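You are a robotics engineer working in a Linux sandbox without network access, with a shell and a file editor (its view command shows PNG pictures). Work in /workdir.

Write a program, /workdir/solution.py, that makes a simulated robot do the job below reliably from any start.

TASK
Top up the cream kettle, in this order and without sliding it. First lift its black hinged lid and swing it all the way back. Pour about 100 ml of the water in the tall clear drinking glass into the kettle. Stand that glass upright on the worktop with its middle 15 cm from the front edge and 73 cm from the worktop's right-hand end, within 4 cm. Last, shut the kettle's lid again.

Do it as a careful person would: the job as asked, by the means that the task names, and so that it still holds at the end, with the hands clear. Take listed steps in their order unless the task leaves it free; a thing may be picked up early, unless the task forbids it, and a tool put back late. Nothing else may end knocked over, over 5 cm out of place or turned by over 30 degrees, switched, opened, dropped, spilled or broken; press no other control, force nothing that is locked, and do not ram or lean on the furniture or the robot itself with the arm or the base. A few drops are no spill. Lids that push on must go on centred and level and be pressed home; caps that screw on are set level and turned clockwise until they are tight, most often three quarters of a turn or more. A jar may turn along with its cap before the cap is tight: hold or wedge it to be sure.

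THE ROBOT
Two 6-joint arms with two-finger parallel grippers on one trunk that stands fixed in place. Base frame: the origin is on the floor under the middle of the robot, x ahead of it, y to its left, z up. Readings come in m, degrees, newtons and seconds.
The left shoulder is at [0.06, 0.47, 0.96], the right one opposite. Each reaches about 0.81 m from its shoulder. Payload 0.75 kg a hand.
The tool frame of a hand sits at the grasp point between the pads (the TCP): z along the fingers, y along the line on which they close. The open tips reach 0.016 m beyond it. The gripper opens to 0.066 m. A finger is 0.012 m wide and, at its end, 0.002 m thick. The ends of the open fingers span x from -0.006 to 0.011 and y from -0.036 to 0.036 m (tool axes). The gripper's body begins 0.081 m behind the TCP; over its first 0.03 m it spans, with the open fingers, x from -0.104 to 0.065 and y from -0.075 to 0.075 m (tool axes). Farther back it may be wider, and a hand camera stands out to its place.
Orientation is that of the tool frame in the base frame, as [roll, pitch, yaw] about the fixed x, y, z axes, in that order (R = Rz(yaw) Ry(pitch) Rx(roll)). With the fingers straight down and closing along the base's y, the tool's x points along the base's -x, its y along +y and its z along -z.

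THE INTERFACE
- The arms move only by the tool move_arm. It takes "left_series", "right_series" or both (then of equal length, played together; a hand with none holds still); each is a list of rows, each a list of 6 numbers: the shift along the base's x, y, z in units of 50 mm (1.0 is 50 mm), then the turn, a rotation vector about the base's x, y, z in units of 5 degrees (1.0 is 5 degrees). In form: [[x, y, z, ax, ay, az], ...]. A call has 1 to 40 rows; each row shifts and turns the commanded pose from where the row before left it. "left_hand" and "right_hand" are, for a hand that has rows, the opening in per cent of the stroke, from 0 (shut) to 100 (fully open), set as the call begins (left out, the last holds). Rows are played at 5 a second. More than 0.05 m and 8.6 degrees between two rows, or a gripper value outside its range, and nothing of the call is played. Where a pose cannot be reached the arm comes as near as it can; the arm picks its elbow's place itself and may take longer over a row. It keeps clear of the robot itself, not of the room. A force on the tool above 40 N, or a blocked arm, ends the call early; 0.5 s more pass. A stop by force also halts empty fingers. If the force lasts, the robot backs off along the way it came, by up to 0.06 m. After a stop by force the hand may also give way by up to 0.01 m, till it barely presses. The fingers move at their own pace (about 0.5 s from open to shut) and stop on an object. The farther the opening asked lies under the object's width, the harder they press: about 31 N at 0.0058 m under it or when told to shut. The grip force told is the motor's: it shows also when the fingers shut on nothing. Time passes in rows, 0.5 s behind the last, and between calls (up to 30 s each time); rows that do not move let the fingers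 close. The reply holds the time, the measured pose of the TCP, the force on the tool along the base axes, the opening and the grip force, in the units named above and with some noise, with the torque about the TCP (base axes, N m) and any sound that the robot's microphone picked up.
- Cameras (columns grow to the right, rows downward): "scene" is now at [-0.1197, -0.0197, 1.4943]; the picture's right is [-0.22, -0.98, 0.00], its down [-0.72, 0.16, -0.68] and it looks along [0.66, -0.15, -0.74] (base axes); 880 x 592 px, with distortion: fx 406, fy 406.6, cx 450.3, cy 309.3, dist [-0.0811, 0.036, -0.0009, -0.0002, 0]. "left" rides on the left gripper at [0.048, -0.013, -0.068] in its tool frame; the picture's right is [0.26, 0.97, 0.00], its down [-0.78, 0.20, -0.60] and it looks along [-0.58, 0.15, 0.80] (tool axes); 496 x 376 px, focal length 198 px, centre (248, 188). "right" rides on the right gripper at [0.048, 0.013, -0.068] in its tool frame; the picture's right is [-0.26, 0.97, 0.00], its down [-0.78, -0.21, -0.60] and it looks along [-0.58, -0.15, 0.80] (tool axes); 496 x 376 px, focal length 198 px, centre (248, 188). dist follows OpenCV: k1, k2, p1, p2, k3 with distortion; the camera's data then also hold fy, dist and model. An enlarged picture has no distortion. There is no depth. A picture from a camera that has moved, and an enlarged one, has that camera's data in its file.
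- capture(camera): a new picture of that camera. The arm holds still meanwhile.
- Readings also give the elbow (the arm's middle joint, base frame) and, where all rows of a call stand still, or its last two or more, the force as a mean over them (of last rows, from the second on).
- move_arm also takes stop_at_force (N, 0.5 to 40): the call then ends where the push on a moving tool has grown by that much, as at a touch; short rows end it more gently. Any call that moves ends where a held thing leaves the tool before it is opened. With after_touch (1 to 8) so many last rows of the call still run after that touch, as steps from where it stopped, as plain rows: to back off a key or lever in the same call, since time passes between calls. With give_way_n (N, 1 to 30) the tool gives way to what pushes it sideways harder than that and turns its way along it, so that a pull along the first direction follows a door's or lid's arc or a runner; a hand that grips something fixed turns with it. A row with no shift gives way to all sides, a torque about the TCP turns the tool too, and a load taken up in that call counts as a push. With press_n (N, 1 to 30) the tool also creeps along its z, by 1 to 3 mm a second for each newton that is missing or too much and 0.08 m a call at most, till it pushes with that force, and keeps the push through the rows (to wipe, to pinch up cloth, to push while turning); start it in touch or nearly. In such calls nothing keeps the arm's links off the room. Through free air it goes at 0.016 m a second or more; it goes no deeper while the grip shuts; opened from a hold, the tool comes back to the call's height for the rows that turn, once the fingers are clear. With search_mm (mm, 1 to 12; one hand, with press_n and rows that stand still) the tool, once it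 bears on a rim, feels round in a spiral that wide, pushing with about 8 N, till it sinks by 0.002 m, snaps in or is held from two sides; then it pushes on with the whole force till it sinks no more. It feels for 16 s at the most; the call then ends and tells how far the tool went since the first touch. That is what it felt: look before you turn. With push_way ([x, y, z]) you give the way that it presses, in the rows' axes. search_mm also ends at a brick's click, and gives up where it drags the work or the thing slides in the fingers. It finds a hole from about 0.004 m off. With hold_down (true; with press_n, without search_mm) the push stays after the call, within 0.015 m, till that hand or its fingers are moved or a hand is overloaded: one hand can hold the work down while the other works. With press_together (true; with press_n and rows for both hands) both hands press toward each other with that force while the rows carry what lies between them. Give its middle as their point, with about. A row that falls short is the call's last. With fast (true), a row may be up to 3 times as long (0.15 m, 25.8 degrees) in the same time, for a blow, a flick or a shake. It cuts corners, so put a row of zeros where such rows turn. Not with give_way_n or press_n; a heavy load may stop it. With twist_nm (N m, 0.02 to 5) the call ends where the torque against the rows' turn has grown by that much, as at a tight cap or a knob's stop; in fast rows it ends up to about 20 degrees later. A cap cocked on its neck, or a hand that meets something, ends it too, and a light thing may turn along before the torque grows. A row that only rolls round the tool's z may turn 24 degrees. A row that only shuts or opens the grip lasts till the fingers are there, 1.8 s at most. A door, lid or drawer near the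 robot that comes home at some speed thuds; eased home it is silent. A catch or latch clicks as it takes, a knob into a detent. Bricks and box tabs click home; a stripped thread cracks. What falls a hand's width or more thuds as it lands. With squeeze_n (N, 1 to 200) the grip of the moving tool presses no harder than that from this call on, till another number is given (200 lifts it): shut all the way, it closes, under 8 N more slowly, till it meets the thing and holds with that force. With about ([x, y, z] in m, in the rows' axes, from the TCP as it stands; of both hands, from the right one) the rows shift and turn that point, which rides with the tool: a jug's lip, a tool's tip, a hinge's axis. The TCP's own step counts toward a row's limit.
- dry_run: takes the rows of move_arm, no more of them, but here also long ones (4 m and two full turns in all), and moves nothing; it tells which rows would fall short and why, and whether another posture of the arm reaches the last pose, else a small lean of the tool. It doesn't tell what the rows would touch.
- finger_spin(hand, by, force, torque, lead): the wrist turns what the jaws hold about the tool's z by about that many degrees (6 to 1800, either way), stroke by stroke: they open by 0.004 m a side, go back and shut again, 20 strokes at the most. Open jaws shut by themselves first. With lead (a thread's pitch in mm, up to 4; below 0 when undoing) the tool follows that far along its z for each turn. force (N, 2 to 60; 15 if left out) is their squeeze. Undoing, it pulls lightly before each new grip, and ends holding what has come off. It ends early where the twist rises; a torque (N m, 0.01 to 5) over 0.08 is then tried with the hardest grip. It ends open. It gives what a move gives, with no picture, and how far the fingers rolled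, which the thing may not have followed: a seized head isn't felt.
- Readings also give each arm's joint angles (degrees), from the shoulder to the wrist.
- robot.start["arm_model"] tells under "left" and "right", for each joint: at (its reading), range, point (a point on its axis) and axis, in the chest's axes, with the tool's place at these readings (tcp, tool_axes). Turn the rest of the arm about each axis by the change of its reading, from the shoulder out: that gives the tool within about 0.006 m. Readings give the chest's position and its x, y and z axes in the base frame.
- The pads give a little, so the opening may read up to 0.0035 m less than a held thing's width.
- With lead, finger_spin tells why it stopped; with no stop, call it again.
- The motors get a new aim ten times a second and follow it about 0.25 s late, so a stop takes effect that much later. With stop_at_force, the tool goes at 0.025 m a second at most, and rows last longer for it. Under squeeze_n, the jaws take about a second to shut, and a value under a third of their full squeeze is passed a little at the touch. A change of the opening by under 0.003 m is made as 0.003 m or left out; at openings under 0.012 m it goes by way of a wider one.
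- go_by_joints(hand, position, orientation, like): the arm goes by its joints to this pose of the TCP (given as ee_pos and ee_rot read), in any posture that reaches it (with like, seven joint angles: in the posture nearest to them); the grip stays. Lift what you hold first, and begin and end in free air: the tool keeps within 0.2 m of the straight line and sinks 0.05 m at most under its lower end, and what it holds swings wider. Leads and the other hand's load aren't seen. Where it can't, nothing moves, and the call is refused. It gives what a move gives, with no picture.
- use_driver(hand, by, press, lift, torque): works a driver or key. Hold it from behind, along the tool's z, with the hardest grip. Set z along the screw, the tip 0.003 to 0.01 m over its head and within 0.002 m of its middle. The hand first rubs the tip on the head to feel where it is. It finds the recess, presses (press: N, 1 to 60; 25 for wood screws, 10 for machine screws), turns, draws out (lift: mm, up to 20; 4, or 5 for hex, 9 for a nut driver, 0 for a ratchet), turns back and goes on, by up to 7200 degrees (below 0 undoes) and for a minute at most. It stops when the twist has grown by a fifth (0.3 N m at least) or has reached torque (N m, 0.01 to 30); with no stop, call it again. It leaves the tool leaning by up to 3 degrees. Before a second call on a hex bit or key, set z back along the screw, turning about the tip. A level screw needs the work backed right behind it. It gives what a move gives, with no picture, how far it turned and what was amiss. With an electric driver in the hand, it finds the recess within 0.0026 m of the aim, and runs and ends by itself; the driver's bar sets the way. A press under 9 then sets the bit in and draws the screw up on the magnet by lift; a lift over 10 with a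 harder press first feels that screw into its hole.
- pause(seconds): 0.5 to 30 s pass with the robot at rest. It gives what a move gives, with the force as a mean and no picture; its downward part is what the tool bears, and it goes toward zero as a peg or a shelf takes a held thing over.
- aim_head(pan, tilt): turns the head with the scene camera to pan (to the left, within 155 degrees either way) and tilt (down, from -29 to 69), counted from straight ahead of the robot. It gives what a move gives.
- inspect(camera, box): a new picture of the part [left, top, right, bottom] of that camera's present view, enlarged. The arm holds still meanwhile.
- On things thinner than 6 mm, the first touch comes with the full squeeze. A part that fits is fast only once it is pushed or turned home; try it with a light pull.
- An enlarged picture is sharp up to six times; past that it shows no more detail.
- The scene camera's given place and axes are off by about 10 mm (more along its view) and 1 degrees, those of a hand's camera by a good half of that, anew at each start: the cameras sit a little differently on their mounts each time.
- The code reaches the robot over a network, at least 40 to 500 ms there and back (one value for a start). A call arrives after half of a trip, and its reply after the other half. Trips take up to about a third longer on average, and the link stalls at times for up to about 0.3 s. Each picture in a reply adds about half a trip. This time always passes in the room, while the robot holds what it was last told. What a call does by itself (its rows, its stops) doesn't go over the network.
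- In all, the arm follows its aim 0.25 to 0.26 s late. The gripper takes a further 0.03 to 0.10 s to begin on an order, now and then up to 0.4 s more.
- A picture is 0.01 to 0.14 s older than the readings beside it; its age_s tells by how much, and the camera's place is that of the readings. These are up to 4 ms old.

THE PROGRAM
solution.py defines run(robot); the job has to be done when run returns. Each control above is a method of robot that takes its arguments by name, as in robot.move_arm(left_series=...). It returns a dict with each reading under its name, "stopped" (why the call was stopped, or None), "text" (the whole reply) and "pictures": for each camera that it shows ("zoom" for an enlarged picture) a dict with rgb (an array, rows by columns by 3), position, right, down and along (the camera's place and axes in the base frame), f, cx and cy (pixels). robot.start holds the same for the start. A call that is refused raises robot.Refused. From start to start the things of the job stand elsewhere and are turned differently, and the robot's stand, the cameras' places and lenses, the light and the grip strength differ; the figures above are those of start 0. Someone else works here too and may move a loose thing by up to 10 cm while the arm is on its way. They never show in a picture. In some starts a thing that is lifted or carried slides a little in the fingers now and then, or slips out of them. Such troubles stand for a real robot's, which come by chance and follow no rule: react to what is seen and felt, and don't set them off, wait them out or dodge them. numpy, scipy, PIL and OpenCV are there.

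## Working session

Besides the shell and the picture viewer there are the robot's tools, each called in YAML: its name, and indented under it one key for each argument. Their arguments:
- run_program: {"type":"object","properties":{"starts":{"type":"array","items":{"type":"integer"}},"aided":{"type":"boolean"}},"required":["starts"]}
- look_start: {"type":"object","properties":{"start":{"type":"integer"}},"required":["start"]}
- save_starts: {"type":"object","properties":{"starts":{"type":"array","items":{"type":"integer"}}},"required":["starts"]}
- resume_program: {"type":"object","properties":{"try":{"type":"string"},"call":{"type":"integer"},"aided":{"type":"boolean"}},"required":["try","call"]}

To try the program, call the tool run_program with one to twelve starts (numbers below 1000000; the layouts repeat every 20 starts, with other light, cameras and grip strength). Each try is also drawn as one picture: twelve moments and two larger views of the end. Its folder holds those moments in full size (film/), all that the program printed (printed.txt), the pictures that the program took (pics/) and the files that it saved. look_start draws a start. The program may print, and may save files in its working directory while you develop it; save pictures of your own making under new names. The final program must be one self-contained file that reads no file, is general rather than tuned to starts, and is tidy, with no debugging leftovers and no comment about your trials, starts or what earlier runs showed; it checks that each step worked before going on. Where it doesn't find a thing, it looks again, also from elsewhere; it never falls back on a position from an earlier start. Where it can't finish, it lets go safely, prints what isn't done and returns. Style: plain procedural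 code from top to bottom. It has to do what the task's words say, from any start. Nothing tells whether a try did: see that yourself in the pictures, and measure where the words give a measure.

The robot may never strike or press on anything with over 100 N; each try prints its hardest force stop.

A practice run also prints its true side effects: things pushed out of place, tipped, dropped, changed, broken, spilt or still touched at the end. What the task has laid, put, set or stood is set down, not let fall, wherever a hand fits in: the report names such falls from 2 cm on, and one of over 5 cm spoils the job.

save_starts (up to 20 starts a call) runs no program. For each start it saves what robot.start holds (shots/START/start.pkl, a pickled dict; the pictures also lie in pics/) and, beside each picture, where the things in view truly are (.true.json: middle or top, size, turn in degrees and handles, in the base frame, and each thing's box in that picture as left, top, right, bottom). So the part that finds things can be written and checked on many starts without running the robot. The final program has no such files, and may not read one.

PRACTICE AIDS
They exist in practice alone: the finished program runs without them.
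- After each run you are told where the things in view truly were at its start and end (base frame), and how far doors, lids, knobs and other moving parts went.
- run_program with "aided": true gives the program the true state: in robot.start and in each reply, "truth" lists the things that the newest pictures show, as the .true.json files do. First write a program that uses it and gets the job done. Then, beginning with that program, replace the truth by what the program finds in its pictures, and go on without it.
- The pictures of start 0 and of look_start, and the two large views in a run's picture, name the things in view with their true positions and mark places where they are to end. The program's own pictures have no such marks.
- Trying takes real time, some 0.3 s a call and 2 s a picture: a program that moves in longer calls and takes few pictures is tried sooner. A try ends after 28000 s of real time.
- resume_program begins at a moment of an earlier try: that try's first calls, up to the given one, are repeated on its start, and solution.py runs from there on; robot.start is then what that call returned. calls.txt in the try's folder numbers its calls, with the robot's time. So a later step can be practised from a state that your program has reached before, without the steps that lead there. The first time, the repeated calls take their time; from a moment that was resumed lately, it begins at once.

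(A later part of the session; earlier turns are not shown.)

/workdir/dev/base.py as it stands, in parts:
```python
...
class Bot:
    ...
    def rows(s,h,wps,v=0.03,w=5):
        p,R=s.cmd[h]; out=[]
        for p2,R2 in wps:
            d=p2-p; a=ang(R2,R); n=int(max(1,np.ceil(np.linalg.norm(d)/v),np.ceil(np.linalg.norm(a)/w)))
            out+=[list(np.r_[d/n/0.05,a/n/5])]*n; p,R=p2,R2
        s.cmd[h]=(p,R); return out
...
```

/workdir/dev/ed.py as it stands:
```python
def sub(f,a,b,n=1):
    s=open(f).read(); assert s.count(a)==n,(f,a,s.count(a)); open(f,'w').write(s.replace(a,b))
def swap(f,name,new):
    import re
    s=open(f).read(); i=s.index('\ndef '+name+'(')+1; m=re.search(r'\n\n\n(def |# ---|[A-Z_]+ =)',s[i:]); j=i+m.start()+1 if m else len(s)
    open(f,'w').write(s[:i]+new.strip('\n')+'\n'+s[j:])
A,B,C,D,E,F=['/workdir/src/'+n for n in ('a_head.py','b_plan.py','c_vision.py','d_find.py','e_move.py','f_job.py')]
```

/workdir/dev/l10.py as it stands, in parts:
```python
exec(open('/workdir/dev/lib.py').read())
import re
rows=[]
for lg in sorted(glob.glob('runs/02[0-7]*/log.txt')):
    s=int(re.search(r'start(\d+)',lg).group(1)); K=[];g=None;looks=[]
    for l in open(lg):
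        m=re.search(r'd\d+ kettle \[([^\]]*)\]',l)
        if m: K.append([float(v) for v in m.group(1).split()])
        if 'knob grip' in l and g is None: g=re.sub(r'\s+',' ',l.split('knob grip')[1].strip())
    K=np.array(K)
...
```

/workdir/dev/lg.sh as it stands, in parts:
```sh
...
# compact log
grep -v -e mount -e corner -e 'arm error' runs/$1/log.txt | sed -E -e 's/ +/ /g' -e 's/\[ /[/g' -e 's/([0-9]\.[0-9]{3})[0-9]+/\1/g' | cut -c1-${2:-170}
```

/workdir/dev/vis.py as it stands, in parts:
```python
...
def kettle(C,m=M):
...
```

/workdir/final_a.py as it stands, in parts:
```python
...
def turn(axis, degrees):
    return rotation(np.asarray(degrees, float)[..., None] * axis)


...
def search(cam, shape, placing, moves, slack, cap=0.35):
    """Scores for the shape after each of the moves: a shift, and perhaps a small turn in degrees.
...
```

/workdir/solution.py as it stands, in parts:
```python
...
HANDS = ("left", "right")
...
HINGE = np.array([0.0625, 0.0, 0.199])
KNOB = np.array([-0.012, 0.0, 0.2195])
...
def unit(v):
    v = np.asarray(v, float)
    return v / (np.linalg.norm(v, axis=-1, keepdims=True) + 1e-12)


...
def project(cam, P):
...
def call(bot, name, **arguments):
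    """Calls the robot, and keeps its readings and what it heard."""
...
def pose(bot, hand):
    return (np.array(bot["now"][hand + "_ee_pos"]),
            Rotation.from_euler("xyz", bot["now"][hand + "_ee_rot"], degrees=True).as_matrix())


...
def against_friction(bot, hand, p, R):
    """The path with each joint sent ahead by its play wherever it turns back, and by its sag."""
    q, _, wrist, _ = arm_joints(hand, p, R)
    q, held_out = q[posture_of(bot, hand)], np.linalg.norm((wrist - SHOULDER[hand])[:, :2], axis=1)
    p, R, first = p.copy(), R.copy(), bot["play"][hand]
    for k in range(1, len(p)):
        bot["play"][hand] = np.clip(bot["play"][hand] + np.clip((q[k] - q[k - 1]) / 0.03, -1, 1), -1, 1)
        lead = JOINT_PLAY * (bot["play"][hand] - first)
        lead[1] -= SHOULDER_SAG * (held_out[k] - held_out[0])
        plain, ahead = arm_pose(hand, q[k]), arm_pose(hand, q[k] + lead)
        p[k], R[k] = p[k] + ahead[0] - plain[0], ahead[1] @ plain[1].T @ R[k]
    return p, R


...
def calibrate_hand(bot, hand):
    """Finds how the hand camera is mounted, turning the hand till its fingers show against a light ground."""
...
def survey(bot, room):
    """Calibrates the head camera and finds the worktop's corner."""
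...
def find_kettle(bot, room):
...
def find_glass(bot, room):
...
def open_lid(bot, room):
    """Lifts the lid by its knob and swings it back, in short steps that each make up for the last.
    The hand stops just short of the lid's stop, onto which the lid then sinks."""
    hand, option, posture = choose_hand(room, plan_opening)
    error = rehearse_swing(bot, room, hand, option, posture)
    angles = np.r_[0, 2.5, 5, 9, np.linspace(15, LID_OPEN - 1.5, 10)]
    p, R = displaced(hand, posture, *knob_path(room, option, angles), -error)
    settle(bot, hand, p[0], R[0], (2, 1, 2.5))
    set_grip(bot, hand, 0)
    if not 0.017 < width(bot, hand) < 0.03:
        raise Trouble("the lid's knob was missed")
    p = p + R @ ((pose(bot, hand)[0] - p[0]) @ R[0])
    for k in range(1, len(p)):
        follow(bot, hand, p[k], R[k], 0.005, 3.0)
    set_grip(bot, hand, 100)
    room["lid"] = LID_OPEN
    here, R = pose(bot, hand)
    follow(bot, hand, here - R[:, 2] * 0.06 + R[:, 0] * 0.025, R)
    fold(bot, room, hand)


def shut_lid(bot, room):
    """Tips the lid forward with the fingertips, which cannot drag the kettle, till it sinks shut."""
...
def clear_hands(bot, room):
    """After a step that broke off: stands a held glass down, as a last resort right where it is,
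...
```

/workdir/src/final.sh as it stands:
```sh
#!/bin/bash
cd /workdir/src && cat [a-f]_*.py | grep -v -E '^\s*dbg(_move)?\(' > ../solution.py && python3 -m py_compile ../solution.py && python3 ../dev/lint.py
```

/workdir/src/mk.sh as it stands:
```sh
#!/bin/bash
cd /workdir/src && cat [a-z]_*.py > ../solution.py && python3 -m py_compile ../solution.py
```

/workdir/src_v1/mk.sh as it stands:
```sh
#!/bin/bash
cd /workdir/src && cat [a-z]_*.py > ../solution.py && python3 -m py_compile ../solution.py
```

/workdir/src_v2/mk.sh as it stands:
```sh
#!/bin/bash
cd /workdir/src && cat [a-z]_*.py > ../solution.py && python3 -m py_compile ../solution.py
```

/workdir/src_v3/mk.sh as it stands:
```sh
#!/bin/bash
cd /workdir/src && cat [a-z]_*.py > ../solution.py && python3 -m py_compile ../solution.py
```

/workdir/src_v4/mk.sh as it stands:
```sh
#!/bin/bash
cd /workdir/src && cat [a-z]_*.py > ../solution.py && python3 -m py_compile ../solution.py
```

```bash
cd /workdir; cat > dev/l11.py <<'EOF'
exec(open('/workdir/dev/lib.py').read())
import re
ang=np.r_[2.5,5,9,np.linspace(15,80.5,10)]+15.4; rows=[]
for lg in sorted(glob.glob(sys.argv[1]+'/log.txt')):
    s=int(re.search(r'start(\d+)',lg).group(1)); K=[];g=None
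    for l in open(lg):
        m=re.search(r'd\d+ kettle \[([^\]]*)\]',l)
        if m: K.append([float(v) for v in m.group(1).split()])
        if 'knob grip' in l and g is None: g=int(l[1:l.index(']')]); k0=K[-1]
    if g is None: continue
    E=[[float(v) for v in re.search(r'err \[([^\]]*)\]',l).group(1).split()] for l in open(lg.replace('log','moves')) if int(l[1:l.index(']')])>g][:13]
    if len(E)<13: continue
    E=np.array(E)@turn(Z,k0[3]); a=np.radians(ang)
    er=-E[:,0]*np.cos(a)+E[:,2]*np.sin(a); et=E[:,0]*np.sin(a)+E[:,2]*np.cos(a)
    d=np.r_[np.array(K[-1][:2])-k0[:2],0]@turn(Z,k0[3])*1000
    rows.append((s%20,s,er,et,E[:,1],d))
np.set_printoptions(precision=1)
for r in sorted(rows,key=lambda r:r[:2]): print(f'{r[0]:2d} {r[1]:3d}',r[2][3:],'sum',r[2][3:11].sum().round(0),'moved',r[5][:2])
for k,n in ((2,'radial'),(3,'tang'),(4,'axial')): A=np.array([r[k] for r in rows]); print(n,A.mean(0),A.std(0))
EOF
python3 dev/l11.py 'runs/02[0-7]*'
```

```text
 0  80 [ 0.3  0.3 -0.5 -0.4 -0.4 -0.9 -1.4 -1.6 -1.9 -1.6] sum -4.0 moved [ 2.6 -1.9]
 0 100 [ 0.2  0.3 -0.1 -0.1 -0.3 -0.7 -0.7 -1.2 -1.  -1.3] sum -3.0 moved [ 0.2 -0.9]
 1  81 [-0.2  0.2  0.1 -0.3 -0.7 -0.8 -0.6 -0.8 -0.8 -0.5] sum -3.0 moved [-0.5  1.9]
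 1 101 [-0.2 -0.1 -0.3 -0.5 -1.2 -1.6 -1.9 -2.1 -2.1 -2.1] sum -8.0 moved [-0.3  1.6]
 2  82 [-0.2 -0.6 -0.7 -0.3 -0.9 -1.3 -1.4 -1.5 -2.2 -2.6] sum -7.0 moved [-1.3  1.2]
 2 102 [-0.6 -0.7 -0.7 -1.3 -1.2 -1.2 -1.7 -2.2 -2.4 -2.6] sum -10.0 moved [-1.8 -0.7]
 2 102 [ 0.7  0.4 -0.2 -0.5 -0.9 -1.4 -1.5 -1.8 -2.  -2.1] sum -5.0 moved [-0.2  0.8]
 3  83 [-0.3 -0.4 -0.3 -0.5 -0.7 -1.4 -2.  -0.9 -0.7  0.4] sum -7.0 moved [ 5.  -2.6]
 3 103 [-0.2 -0.5 -0.7 -1.1 -0.7 -1.3 -1.3 -2.   0.1  0.9] sum -8.0 moved [ 5.5 -3.1]
 4  84 [ 0.4  0.3  0.2  0.5  0.   0.  -0.  -0.4  0.1 -0.2] sum 1.0 moved [ 0.4 -0.2]
 4 104 [-0.   0.3 -0.  -0.9 -0.8 -1.3 -1.6 -1.8 -2.1 -2.1] sum -6.0 moved [ 0.4 -1.4]
 4 104 [-0.4 -1.  -0.8 -1.1 -0.8 -1.2 -1.4 -1.9 -1.9 -1.8] sum -8.0 moved [ 0.4 -0.9]
 5  85 [-0.  -0.3 -0.5 -0.9 -0.8 -0.5 -0.4 -1.4  0.2 -0.2] sum -5.0 moved [ 0.  -1.1]
 5 105 [ 0.1 -0.2  0.3  0.1 -0.4 -0.4 -0.6 -0.8 -0.8 -0.8] sum -2.0 moved [-1.6  1.7]
 6  86 [-0.2 -0.3 -0.6 -0.8 -0.3 -0.5 -0.3 -0.1 -0.1  0.4] sum -3.0 moved [-1.4 -0.4]
 6 106 [ 0.3 -0.2 -0.2 -0.3 -0.6 -0.6 -0.6 -0.9 -0.6 -0.7] sum -3.0 moved [ 0.  -0.4]
 7  87 [-1.1 -0.7 -0.2 -0.9  0.1  0.4  0.4  0.4  0.2 -0.5] sum -2.0 moved [ 13.6 -10.3]
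 7 107 [-1.1 -1.3 -0.9 -1.2 -0.9  0.9  1.5  0.1  2.   2. ] sum -3.0 moved [ 3.9 -0.9]
 8  88 [ 0.1 -0.2 -0.4 -0.7 -0.8 -1.1 -1.2 -1.5 -1.8 -2.1] sum -6.0 moved [ 0.6 -0.6]
 8 108 [ 0.5 -0.7 -0.2 -0.6 -0.9 -1.3 -1.6 -1.9 -2.1 -2.1] sum -7.0 moved [ 2.6 -1.2]
 9  89 [-0.  -0.1  0.3  0.   0.1  0.   0.  -0.1 -0.1  0. ] sum 0.0 moved [-0.1 -0.7]
 9 109 [-0.3 -0.2 -0.3 -0.7 -0.5 -0.9 -0.7 -1.  -1.1 -1. ] sum -5.0 moved [-0.3 -1.9]
10  90 [-0.2 -0.3 -0.5 -0.8 -1.1 -1.6 -1.3 -1.8 -1.9 -1.6] sum -7.0 moved [-0.6 -2.6]
10 110 [-0.1 -0.8 -0.9 -1.2 -1.4 -1.5 -1.7 -1.7 -2.1 -2. ] sum -9.0 moved [-2.9 -1.1]
11  91 [-0.2 -0.4 -0.6 -0.6 -1.  -0.8 -1.2 -1.1  0.  -0.5] sum -6.0 moved [-0.3 -0.3]
11 111 [ 0.4  0.4 -0.2 -0.9 -0.6 -0.5 -0.5 -0.2 -0.6 -0.6] sum -2.0 moved [-1.5  1.2]
12  92 [-0.3 -0.4 -0.5 -0.6 -1.1 -0.8 -0.9 -0.9 -0.5 -0.7] sum -6.0 moved [ 1.7 -1.6]
12 112 [-0.3 -0.2 -0.6 -1.1 -1.  -1.8 -2.2 -2.1 -2.3 -2.3] sum -9.0 moved [ 0.9 -2.2]
13  93 [-0.  -0.5 -0.3 -0.8 -0.7 -1.2 -1.1 -1.2 -1.3 -1.3] sum -6.0 moved [ 0.6 -0.9]
13 113 [-0.6 -0.5 -1.2 -1.1 -0.9 -1.4 -1.5 -1.3 -1.2 -0.7] sum -8.0 moved [2.  0.3]
13 113 [-0.1 -0.   0.1 -0.2 -0.6 -0.5 -1.  -1.  -1.1 -0.8] sum -3.0 moved [ 0.6 -0.6]
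14  94 [-0.2 -0.7 -0.8 -0.9 -0.7 -0.7 -0.5 -0.5 -0.6 -0. ] sum -5.0 moved [ 0.3 -1.5]
14 114 [-0.9 -0.5 -0.9 -0.8 -0.9 -0.9 -0.8  0.2  0.9  0.9] sum -5.0 moved [ 2.4 -1.2]
15  95 [ 0.2 -1.1 -0.5 -0.   0.   0.   0.1 -0.   0.3  0.4] sum -1.0 moved [-0.6 -1.8]
15 115 [-0.3 -0.2 -0.1 -0.   0.1 -0.  -0.   0.   0.2  0.5] sum -1.0 moved [-0.3 -1.1]
16  96 [-0.3 -0.  -0.2 -0.3 -0.3 -0.6 -0.8 -1.  -1.  -1. ] sum -4.0 moved [0.4 0.1]
16 116 [ 0.3  0.   0.  -0.1  0.  -0.3 -0.1 -0.3 -0.1 -0.4] sum -0.0 moved [-0.4  1.7]
17  97 [-0.7 -1.2 -1.  -0.9 -1.1 -1.1 -1.  -1.4 -1.8 -1.3] sum -8.0 moved [-1.9 -0.6]
17  97 [ 0.1 -0.3 -0.1 -0.8 -0.9 -1.3 -1.6 -1.8 -1.8 -2. ] sum -7.0 moved [-0.9 -1.1]
17 117 [-0.6 -0.5 -1.1 -1.9 -2.3 -2.4 -2.7 -1.9 -2.  -2.4] sum -13.0 moved [-0.6 -1.1]
18  98 [-0.4 -0.4 -0.8 -0.9 -0.8 -1.2 -1.4 -1.4 -1.5 -1.3] sum -7.0 moved [1.4 0.9]
19  99 [-0.2 -0.1 -0.4 -0.1 -0.5 -0.1 -0.8 -0.7 -0.9 -0.9] sum -3.0 moved [4.  9.3]
19  99 [-0.5 -0.2 -0.3 -0.1 -0.4 -0.5 -0.6 -0.5 -0.7 -0.7] sum -3.0 moved [1.4 1. ]
19  99 [ 0.1 -0.1  0.1 -0.1  0.4 -0.2 -0.2 -0.1 -0.4 -0.7] sum -0.0 moved [-0.4  0.4]
radial [ 0.2  0.1  0.  -0.2 -0.3 -0.4 -0.6 -0.7 -0.8 -0.9 -1.  -0.9 -0.9] [0.3 0.3 0.3 0.4 0.4 0.4 0.5 0.5 0.6 0.8 0.7 1.  1. ]
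tang [-1.9 -1.1 -0.8 -0.9 -0.9 -0.6 -0.5 -0.5 -0.2  0.2  0.3  0.2  0.4] [1.2 1.3 1.2 1.  1.  1.  0.9 0.9 1.  1.1 0.9 1.  1. ]
axial [ 0.  -0.1 -0.  -0.1 -0.1 -0.3 -0.1 -0.1 -0.   0.1  0.  -0.2 -0.1] [0.4 0.4 0.5 0.4 0.6 0.7 0.6 0.7 0.7 0.8 0.7 0.8 0.8]
```

```bash
cd /workdir; python3 - <<'EOF'
exec(open('dev/ed.py').read())
sub(F,"""    for k in range(1, len(p)):
        follow(bot, hand, p[k], R[k], 0.005, 3.0)
""","""    outward = turn(Y, angles) @ unit(KNOB - HINGE) @ turn(Z, room["yaw"]).T
    for k in range(1, len(p)):
        follow(bot, hand, p[k], R[k], 0.005, 3.0)
        if angles[k] > 20:
            p = p + outward * GIVE((pose(bot, hand)[0] - p[k]) @ outward[k])
""")
EOF
cat > dev/x_lid3.py <<'EOF'


def true_state(bot):
    T = call(bot, "inspect", camera="scene", box=bot["box"])["truth"]
    T = T["things"] if isinstance(T, dict) else T
    k = [t for t in T if t["name"] == "kettle"][0]; l = [t for t in T if t["name"] == "kettle lid"]
    return np.array(k["centre"]), k["yaw"], (l[0]['now'] if l else None)

_follow, steps = follow, []
def follow(bot, hand, p, R, speed=0.03, rate=6.0):
    _follow(bot, hand, p, R, speed, rate)
    if speed == 0.005:
        K = turn(Z, bot['k0'][1]); e = (pose(bot, hand)[0] - p) @ K * 1000; a = np.radians(np.r_[2.5, 5, 9, np.linspace(15, 80.5, 10)][len(steps)] + 15.4)
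        t = true_state(bot) if len(steps) in (8, 12) else None
        steps.append((-e[0] * np.cos(a) + e[2] * np.sin(a), bot['now'][hand + '_ft_force'][2], t and (*((t[0] - bot['k0'][0]) @ K * 1000).round().tolist(), t[2])))

VARIANTS = {'old': lambda e: 0, 'both': lambda e: e - 0.0004, 'pull': lambda e: min(e, 0) - 0.0001}
def run(robot):
    global GIVE
    bot = {"robot": robot, "now": robot.start, "heard": "", "head": np.zeros(6), "grip": None,
           "play": {hand: np.zeros(6) for hand in HANDS}}
    room = {"lid": 0.0, "glass": None, "pours": 0, "troubles": 0}
    survey(bot, room); bot["mount"] = {hand: calibrate_hand(bot, hand) for hand in HANDS}
    find_kettle(bot, room); find_glass(bot, room)
    m = project(bot['view'], room['kettle'] + Z * .15); bot['box'] = [int(v) for v in np.r_[m - [90, 70], m + [90, 70]]]
    for i, name in enumerate(ORDER):
        GIVE = VARIANTS[name]; steps.clear(); bot['k0'] = true_state(bot); note = ''
        try: open_lid(bot, room)
        except Trouble as t: note = str(t)[-70:]; clear_hands(bot, room)
        c, yaw, lid = true_state(bot)
        dbg('RESULT', name, ((c - bot['k0'][0]) @ turn(Z, bot['k0'][1]) * 1000).round()[:2], yaw - bot['k0'][1], 'lid', lid, 'er', np.round([s[0] for s in steps[4:]], 1), 'Fz', np.round([s[1] for s in steps[4:]]), [s[2] for s in steps if s[2]], note)
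        if i < len(ORDER) - 1:
            find_kettle(bot, room)
            if room['lid']: shut_lid(bot, room); find_kettle(bot, room)
    raise SystemError('dev stop')
ORDER = ['both', 'pull', 'old']
EOF
bash src/mk.sh; cat dev/x_lid3.py >> solution.py
```

```text
(no output)
```

run_program:
  starts: [43,103,123,87,107,117]
  aided: true

```text
start 43: the program crashed; ended at 252 s after 129 calls; force stops 0; side effects: none; picture: runs/030_start43/film.png
truly, at the start (base frame, m): kettle lid middle [0.498, -0.052, 1.109], turned to -0.0 degrees (shut 0.0, open 82.0); tall glass middle [0.461, -0.372, 0.985], turned -24.0 degrees; kettle middle [0.471, -0.059, 1.008], turned -165.0 degrees; deep worktop top [0.72, 0.12, 0.91], turned -90.0 degrees
truly, at the end (base frame, m): kettle lid middle [0.44, -0.061, 1.166], turned to 81.9 degrees (shut 0.0, open 82.0); tall glass middle [0.461, -0.372, 0.985], turned -24.0 degrees; kettle middle [0.461, -0.054, 1.008], turned -163.0 degrees; deep worktop top [0.72, 0.12, 0.91], turned -90.0 degrees
truly, parts that move: kettle lid turns from 0 (shut) to 82 (open) degrees: -0 at the start, -0 to 82 on the way, 81.9 at the end; kettle switch turns from 0 (shut) to 14 (open) degrees: -0 at the start, -0 to -0 on the way, 0 at the end; tea drawer slides from 0 (shut) to 400 (open) mm: 0 at the start, 0 to 0 on the way, 0 at the end
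Traceback (most recent call last):
  File "solution.py", line 1657, in run
    raise SystemError('dev stop')
SystemError: dev stop

start 103: the program crashed; ended at 271 s after 133 calls; force stops 0; side effects: none; picture: runs/030_start103/film.png
truly, at the start (base frame, m): kettle lid middle [0.498, -0.052, 1.109], turned to -0.0 degrees (shut 0.0, open 82.0); tall glass middle [0.461, -0.372, 0.985], turned -24.0 degrees; kettle middle [0.471, -0.059, 1.008], turned -165.0 degrees; deep worktop top [0.72, 0.12, 0.91], turned -90.0 degrees
truly, at the end (base frame, m): kettle lid middle [0.443, -0.06, 1.166], turned to 82.0 degrees (shut 0.0, open 82.0); tall glass middle [0.461, -0.372, 0.985], turned -24.0 degrees; kettle middle [0.464, -0.053, 1.008], turned -163.0 degrees; deep worktop top [0.72, 0.12, 0.91], turned -90.0 degrees
truly, parts that move: kettle lid turns from 0 (shut) to 82 (open) degrees: -0 at the start, -0 to 82 on the way, 82 at the end; kettle switch turns from 0 (shut) to 14 (open) degrees: -0 at the start, -0 to -0 on the way, 0 at the end; tea drawer slides from 0 (shut) to 400 (open) mm: 0 at the start, 0 to 0 on the way, 0 at the end
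Traceback (most recent call last):
  File "solution.py", line 1657, in run
    raise SystemError('dev stop')
SystemError: dev stop

start 123: the program crashed; ended at 253 s after 129 calls; force stops 0; side effects: none; picture: runs/030_start123/film.png
truly, at the start (base frame, m): kettle lid middle [0.498, -0.052, 1.109], turned to -0.0 degrees (shut 0.0, open 82.0); tall glass middle [0.461, -0.372, 0.985], turned -24.0 degrees; kettle middle [0.471, -0.059, 1.008], turned -165.0 degrees; deep worktop top [0.72, 0.12, 0.91], turned -90.0 degrees
truly, at the end (base frame, m): kettle lid middle [0.45, -0.061, 1.166], turned to 81.7 degrees (shut 0.0, open 82.0); tall glass middle [0.461, -0.372, 0.985], turned -24.0 degrees; kettle middle [0.47, -0.055, 1.008], turned -165.0 degrees; deep worktop top [0.72, 0.12, 0.91], turned -90.0 degrees
truly, parts that move: kettle lid turns from 0 (shut) to 82 (open) degrees: -0 at the start, -0 to 82 on the way, 81.7 at the end; kettle switch turns from 0 (shut) to 14 (open) degrees: -0 at the start, -0 to -0 on the way, 0 at the end; tea drawer slides from 0 (shut) to 400 (open) mm: 0 at the start, 0 to 0 on the way, 0 at the end
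Traceback (most recent call last):
  File "solution.py", line 1657, in run
    raise SystemError('dev stop')
SystemError: dev stop

start 87: the program crashed; ended at 256 s after 132 calls; force stops 0; side effects: none; picture: runs/030_start87/film.png
truly, at the start (base frame, m): kettle lid middle [0.325, -0.091, 1.109], turned to -0.0 degrees (shut 0.0, open 82.0); tall glass middle [0.369, -0.283, 0.985], turned 127.0 degrees; kettle middle [0.325, -0.063, 1.008], turned 92.0 degrees; deep worktop top [0.62, 0.12, 0.91], turned -90.0 degrees; dirty teaspoon middle [0.55, 0.34, 0.917], turned -78.0 degrees; dirty cereal bowl middle [0.652, 0.482, 0.95], turned -90.0 degrees; dirty side plate middle [0.655, 0.485, 0.92], turned -50.0 degrees; dish towel middle [0.645, -0.372, 0.914], its own corners [[0.511, -0.21, 0.913], [0.521, -0.544, 0.913], [0.779, -0.533, 0.913], [0.767, -0.199, 0.914]], 99% lying open; cutlery drawer middle [0.443, 0.534, 0.748], slid to 0.0 (shut 0.0, open 0.4); dirty mug middle [0.665, 0.325, 0.957], turned -140.0 degrees
truly, at the end (base frame, m): kettle lid middle [0.321, -0.033, 1.166], turned to 82.0 degrees (shut 0.0, open 82.0); tall glass middle [0.369, -0.283, 0.985], turned 127.0 degrees; kettle middle [0.325, -0.055, 1.008], turned 98.0 degrees; deep worktop top [0.62, 0.12, 0.91], turned -90.0 degrees; dish towel middle [0.645, -0.372, 0.914], its own corners [[0.511, -0.21, 0.913], [0.521, -0.544, 0.913], [0.779, -0.533, 0.913], [0.767, -0.199, 0.914]], 99% lying open
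truly, parts that move: kettle lid turns from 0 (shut) to 82 (open) degrees: -0 at the start, -0 to 82 on the way, 82 at the end; cutlery drawer slides from 0 (shut) to 400 (open) mm: 0 at the start, 0 to 0 on the way, 0 at the end; kettle switch turns from 0 (shut) to 14 (open) degrees: -0 at the start, -0 to -0 on the way, 0 at the end; tea drawer slides from 0 (shut) to 400 (open) mm: 0 at the start, 0 to 0 on the way, 0 at the end
Traceback (most recent call last):
  File "solution.py", line 1657, in run
    raise SystemError('dev stop')
SystemError: dev stop

start 107: the program crashed; ended at 262 s after 133 calls; force stops 0; side effects: none; picture: runs/030_start107/film.png
truly, at the start (base frame, m): kettle lid middle [0.325, -0.091, 1.109], turned to -0.0 degrees (shut 0.0, open 82.0); tall glass middle [0.369, -0.283, 0.985], turned 127.0 degrees; kettle middle [0.325, -0.063, 1.008], turned 92.0 degrees; deep worktop top [0.62, 0.12, 0.91], turned -90.0 degrees; dirty teaspoon middle [0.55, 0.34, 0.917], turned -78.0 degrees; dirty cereal bowl middle [0.652, 0.482, 0.95], turned -90.0 degrees; dirty side plate middle [0.655, 0.485, 0.92], turned -50.0 degrees; dish towel middle [0.645, -0.372, 0.914], its own corners [[0.511, -0.21, 0.913], [0.521, -0.544, 0.913], [0.779, -0.533, 0.913], [0.767, -0.199, 0.914]], 99% lying open; cutlery drawer middle [0.443, 0.534, 0.748], slid to 0.0 (shut 0.0, open 0.4); dirty mug middle [0.665, 0.325, 0.957], turned -140.0 degrees
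truly, at the end (base frame, m): kettle lid middle [0.321, -0.035, 1.166], turned to 82.0 degrees (shut 0.0, open 82.0); tall glass middle [0.369, -0.283, 0.985], turned 127.0 degrees; kettle middle [0.325, -0.056, 1.008], turned 98.0 degrees; deep worktop top [0.62, 0.12, 0.91], turned -90.0 degrees; dish towel middle [0.645, -0.372, 0.914], its own corners [[0.511, -0.21, 0.913], [0.521, -0.544, 0.913], [0.779, -0.533, 0.913], [0.767, -0.199, 0.914]], 99% lying open
truly, parts that move: kettle lid turns from 0 (shut) to 82 (open) degrees: -0 at the start, -0 to 82 on the way, 82 at the end; cutlery drawer slides from 0 (shut) to 400 (open) mm: 0 at the start, 0 to 0 on the way, 0 at the end; kettle switch turns from 0 (shut) to 14 (open) degrees: -0 at the start, -0 to -0 on the way, 0 at the end; tea drawer slides from 0 (shut) to 400 (open) mm: 0 at the start, 0 to 0 on the way, 0 at the end
Traceback (most recent call last):
  File "solution.py", line 1657, in run
    raise SystemError('dev stop')
SystemError: dev stop

start 117: the program crashed; ended at 297 s after 132 calls; force stops 0; side effects: none; picture: runs/030_start117/film.png
truly, at the start (base frame, m): kettle lid middle [0.551, -0.072, 1.109], turned to -0.0 degrees (shut 0.0, open 82.0); tall glass middle [0.479, -0.24, 0.985], turned -89.0 degrees; kettle middle [0.532, -0.052, 1.008], turned 135.0 degrees; deep worktop top [0.72, 0.12, 0.91], turned -90.0 degrees
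truly, at the end (base frame, m): kettle lid middle [0.517, -0.038, 1.166], turned to 81.9 degrees (shut 0.0, open 82.0); tall glass middle [0.479, -0.24, 0.985], turned -89.0 degrees; kettle middle [0.533, -0.052, 1.008], turned 137.0 degrees; deep worktop top [0.72, 0.12, 0.91], turned -90.0 degrees
truly, parts that move: kettle lid turns from 0 (shut) to 82 (open) degrees: -0 at the start, -0 to 82 on the way, 81.9 at the end; kettle switch turns from 0 (shut) to 14 (open) degrees: -0 at the start, -0 to -0 on the way, 0 at the end; tea drawer slides from 0 (shut) to 400 (open) mm: 0 at the start, 0 to 0 on the way, 0 at the end
Traceback (most recent call last):
  File "solution.py", line 1657, in run
    raise SystemError('dev stop')
SystemError: dev stop
```

```bash
cd /workdir; cp final_a.py solution.py; for s in 43 103 123 87 107 117; do echo == $s; grep -E "RESULT" runs/030_start$s/log.txt | sed -E -e 's/ +/ /g' -e 's/\[ /[/g' -e 's/\.0\b//g' -e 's/\. / /g' -e 's/.*RESULT//' | cut -c1-220; done
```

```text
== 43
 both [1 -2.] 0 lid 82 er [-0.9 0.1 -0.2 -0.3 0.1 -0.1 -0.1 0.2 0 ] Fz [3 -1 0 1 -0 -4 3 2 1.] [(-0, -1, 0, 51.6), (1, -2, 0, 79.9)] 
 pull [-1 -2.] 1 lid 82 er [-0.6 -0.4 -0.5 -0.4 -0.4 -0.2 -0.7 -0.1 -0.4] Fz [1 1 -0 -1 -1 -2 1 1 -2.] [(-1, -1, 0, 52.1), (-1, -2, 0, 80.8)] 
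 old [7 -3.] 1 lid 81.9 er [-0.4 -0.4 -1.2 -0.7 -1.9 -1.5 0.6 2.9 1 ] Fz [0 -1 -2 -3 -4 -7 -2 -2 -2.] [(-1, -1, 0, 51), (4, -3, 4, 82)] 
== 103
 both [0 -2.] 1 lid 81.9 er [-0.4 0.5 -0.2 0 0.3 0.2 0.2 0.5 0.4] Fz [2 0 -1 -1 -2 -2 1 -0 1.] [(-0, -1, 0, 51.6), (-1, -2, 0, 80.6)] 
 pull [0 -2.] 0 lid 82 er [-0.3 -0.2 -0.3 -0.4 0.1 -0.2 -0.1 -0 -0.5] Fz [3 0 0 -1 -1 -3 3 1 1.] [(-2, -0, 0, 52.6), (0, -2, 0, 80.7)] 
 old [4 -3.] 1 lid 82 er [-0.3 -0.7 -1.2 -1.4 -1.6 -1.3 0.8 1.4 0.3] Fz [-1 -1 -3 -5 -7 -8 -3 -2 -3.] [(-1, -2, 0, 50.8), (2, -3, 3, 82)] 
== 123
 both [1 -1.] 0 lid 82 er [-0.4 -0 0.2 0.2 0 0.3 0.2 0.2 -0 ] Fz [-0 0 -1 -1 -3 -2 1 1 1.] [(0, 0, 0, 51.8), (1, -1, 0, 80.5)] 
 pull [-1 -2.] 0 lid 81.9 er [-0.4 0.5 -0.5 -0.2 -0.1 0.1 -0.3 0 0.6] Fz [-0 -1 -2 -1 -2 1 1 -1 0.] [(-1, -1, 0, 51.6), (-1, -2, 1, 80.8)] 
 old [-0 -1.] 0 lid 81.7 er [0.5 -0.1 -0.4 -0.8 -1 -1.2 -1 -1.6 -1.5] Fz [-1 1 1 -2 -2 1 0 -0 -1.] [(-1, -1, 0, 52.2), (-1, -1, 1, 81.7)] 
== 87
 both [3 -0.] 2 lid 82 er [-1.1 0.3 0.2 0.3 0.6 0.7 1 0.3 1.4] Fz [0 0 -1 -1 -3 3 2 2 3.] [(4, 1, 0, 51.8), (3, -0, 0, 80.5)] 
 pull [3 -0.] 2 lid 82 er [-0.5 -0.5 0.1 -0 0.2 0.2 0.5 0.6 0.8] Fz [4 2 2 1 -0 -0 4 3 3.] [(2, -0, 0, 50.6), (3, -0, 0, 79.2)] 
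 old [2 -0.] 2 lid 82 er [-0.2 -0.3 -0.1 -0.1 -0.2 -0.5 0 0.1 -0 ] Fz [4 3 2 2 1 0 3 4 2.] [(2, -0, 0, 50.5), (2, -0, 0, 79)] 
== 107
 both [2 1.] 3 lid 82 er [-0.3 -0.4 -0.2 0.6 0.8 0.6 0.4 0.4 0.6] Fz [1 0 0 -0 -2 -1 2 3 1.] [(2, 1, 0, 50.9), (2, 1, 0, 79.5)] 
 pull [2 -1.] 2 lid 82 er [0.3 0.4 0.1 0.2 0.1 -0.1 -0.1 -0.1 0.5] Fz [2 2 2 0 2 4 4 2 3.] [(1, -0, 0, 51.4), (2, -1, 0, 79.5)] 
 old [3 -0.] 1 lid 82 er [-0.5 -1.1 -0.7 -0.3 -0.7 -1 -0.9 4.1 1.1] Fz [1 -2 -2 -4 -6 -6 -3 -2 -2.] [(-1, 1, 0, 50.5), (2, 1, 1, 82)] 
== 117
 both [-1 -1.] 0 lid 82 er [-0.5 -0 0.2 -0.1 0.2 -0.3 0.2 0.1 -0 ] Fz [6 5 5 3 6 6 4 5 8.] [(-1, -1, 0, 51.8), (-1, -1, 0, 80.2)] 
 pull [1 1.] 1 lid 82 er [-0.8 -0.4 -0.3 -0.2 -0.6 -0.4 -0 -0.2 0.3] Fz [1 4 4 3 6 4 5 5 4.] [(0, 0, 0, 52), (1, 1, 0, 80.2)] 
 old [-1 -1.] 1 lid 81.9 er [-1 -1.3 -1.8 -2.2 -2.4 -3.1 -2.9 -2.3 -2.4] Fz [5 4 4 3 2 1 -1 -0 -1.] [(-1, -1, 0, 51.7), (-1, 0, 1, 80.8)] 
```

```bash
cd /workdir; python3 - <<'EOF'
exec(open('dev/ed.py').read())
sub(F,"p = p + outward * GIVE((pose(bot, hand)[0] - p[k]) @ outward[k])","p = p + outward * ((pose(bot, hand)[0] - p[k]) @ outward[k] - 0.0004)")
sub(F,"""in short steps that each make up for the last.
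    The hand stops""","""in short steps that each make up for the last.
    The arc takes on the lid's true radius and bears lightly on the hinge, so as not to lift the kettle.
    The hand stops""")
EOF
bash src/final.sh; cp solution.py final_b.py; sed -n '/^def open_lid/,/^def shut_lid/p' solution.py
```

```text
unused top-level: set()
unused in glass_shape {'eye'}
unused in finger_shape {'eye'}
1574 lines; long: []
False False
def open_lid(bot, room):
    """Lifts the lid by its knob and swings it back, in short steps that each make up for the last.
    The arc takes on the lid's true radius and bears lightly on the hinge, so as not to lift the kettle.
    The hand stops just short of the lid's stop, onto which the lid then sinks."""
    hand, option, posture = choose_hand(room, plan_opening)
    error = rehearse_swing(bot, room, hand, option, posture)
    angles = np.r_[0, 2.5, 5, 9, np.linspace(15, LID_OPEN - 1.5, 10)]
    p, R = displaced(hand, posture, *knob_path(room, option, angles), -error)
    settle(bot, hand, p[0], R[0], (2, 1, 2.5))
    set_grip(bot, hand, 0)
    if not 0.017 < width(bot, hand) < 0.03:
        raise Trouble("the lid's knob was missed")
    p = p + R @ ((pose(bot, hand)[0] - p[0]) @ R[0])
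    outward = turn(Y, angles) @ unit(KNOB - HINGE) @ turn(Z, room["yaw"]).T
    for k in range(1, len(p)):
        follow(bot, hand, p[k], R[k], 0.005, 3.0)
        if angles[k] > 20:
            p = p + outward * ((pose(bot, hand)[0] - p[k]) @ outward[k] - 0.0004)
    set_grip(bot, hand, 100)
    room["lid"] = LID_OPEN
    here, R = pose(bot, hand)
    follow(bot, hand, here - R[:, 2] * 0.06 + R[:, 0] * 0.025, R)
    fold(bot, room, hand)


def shut_lid(bot, room):
```

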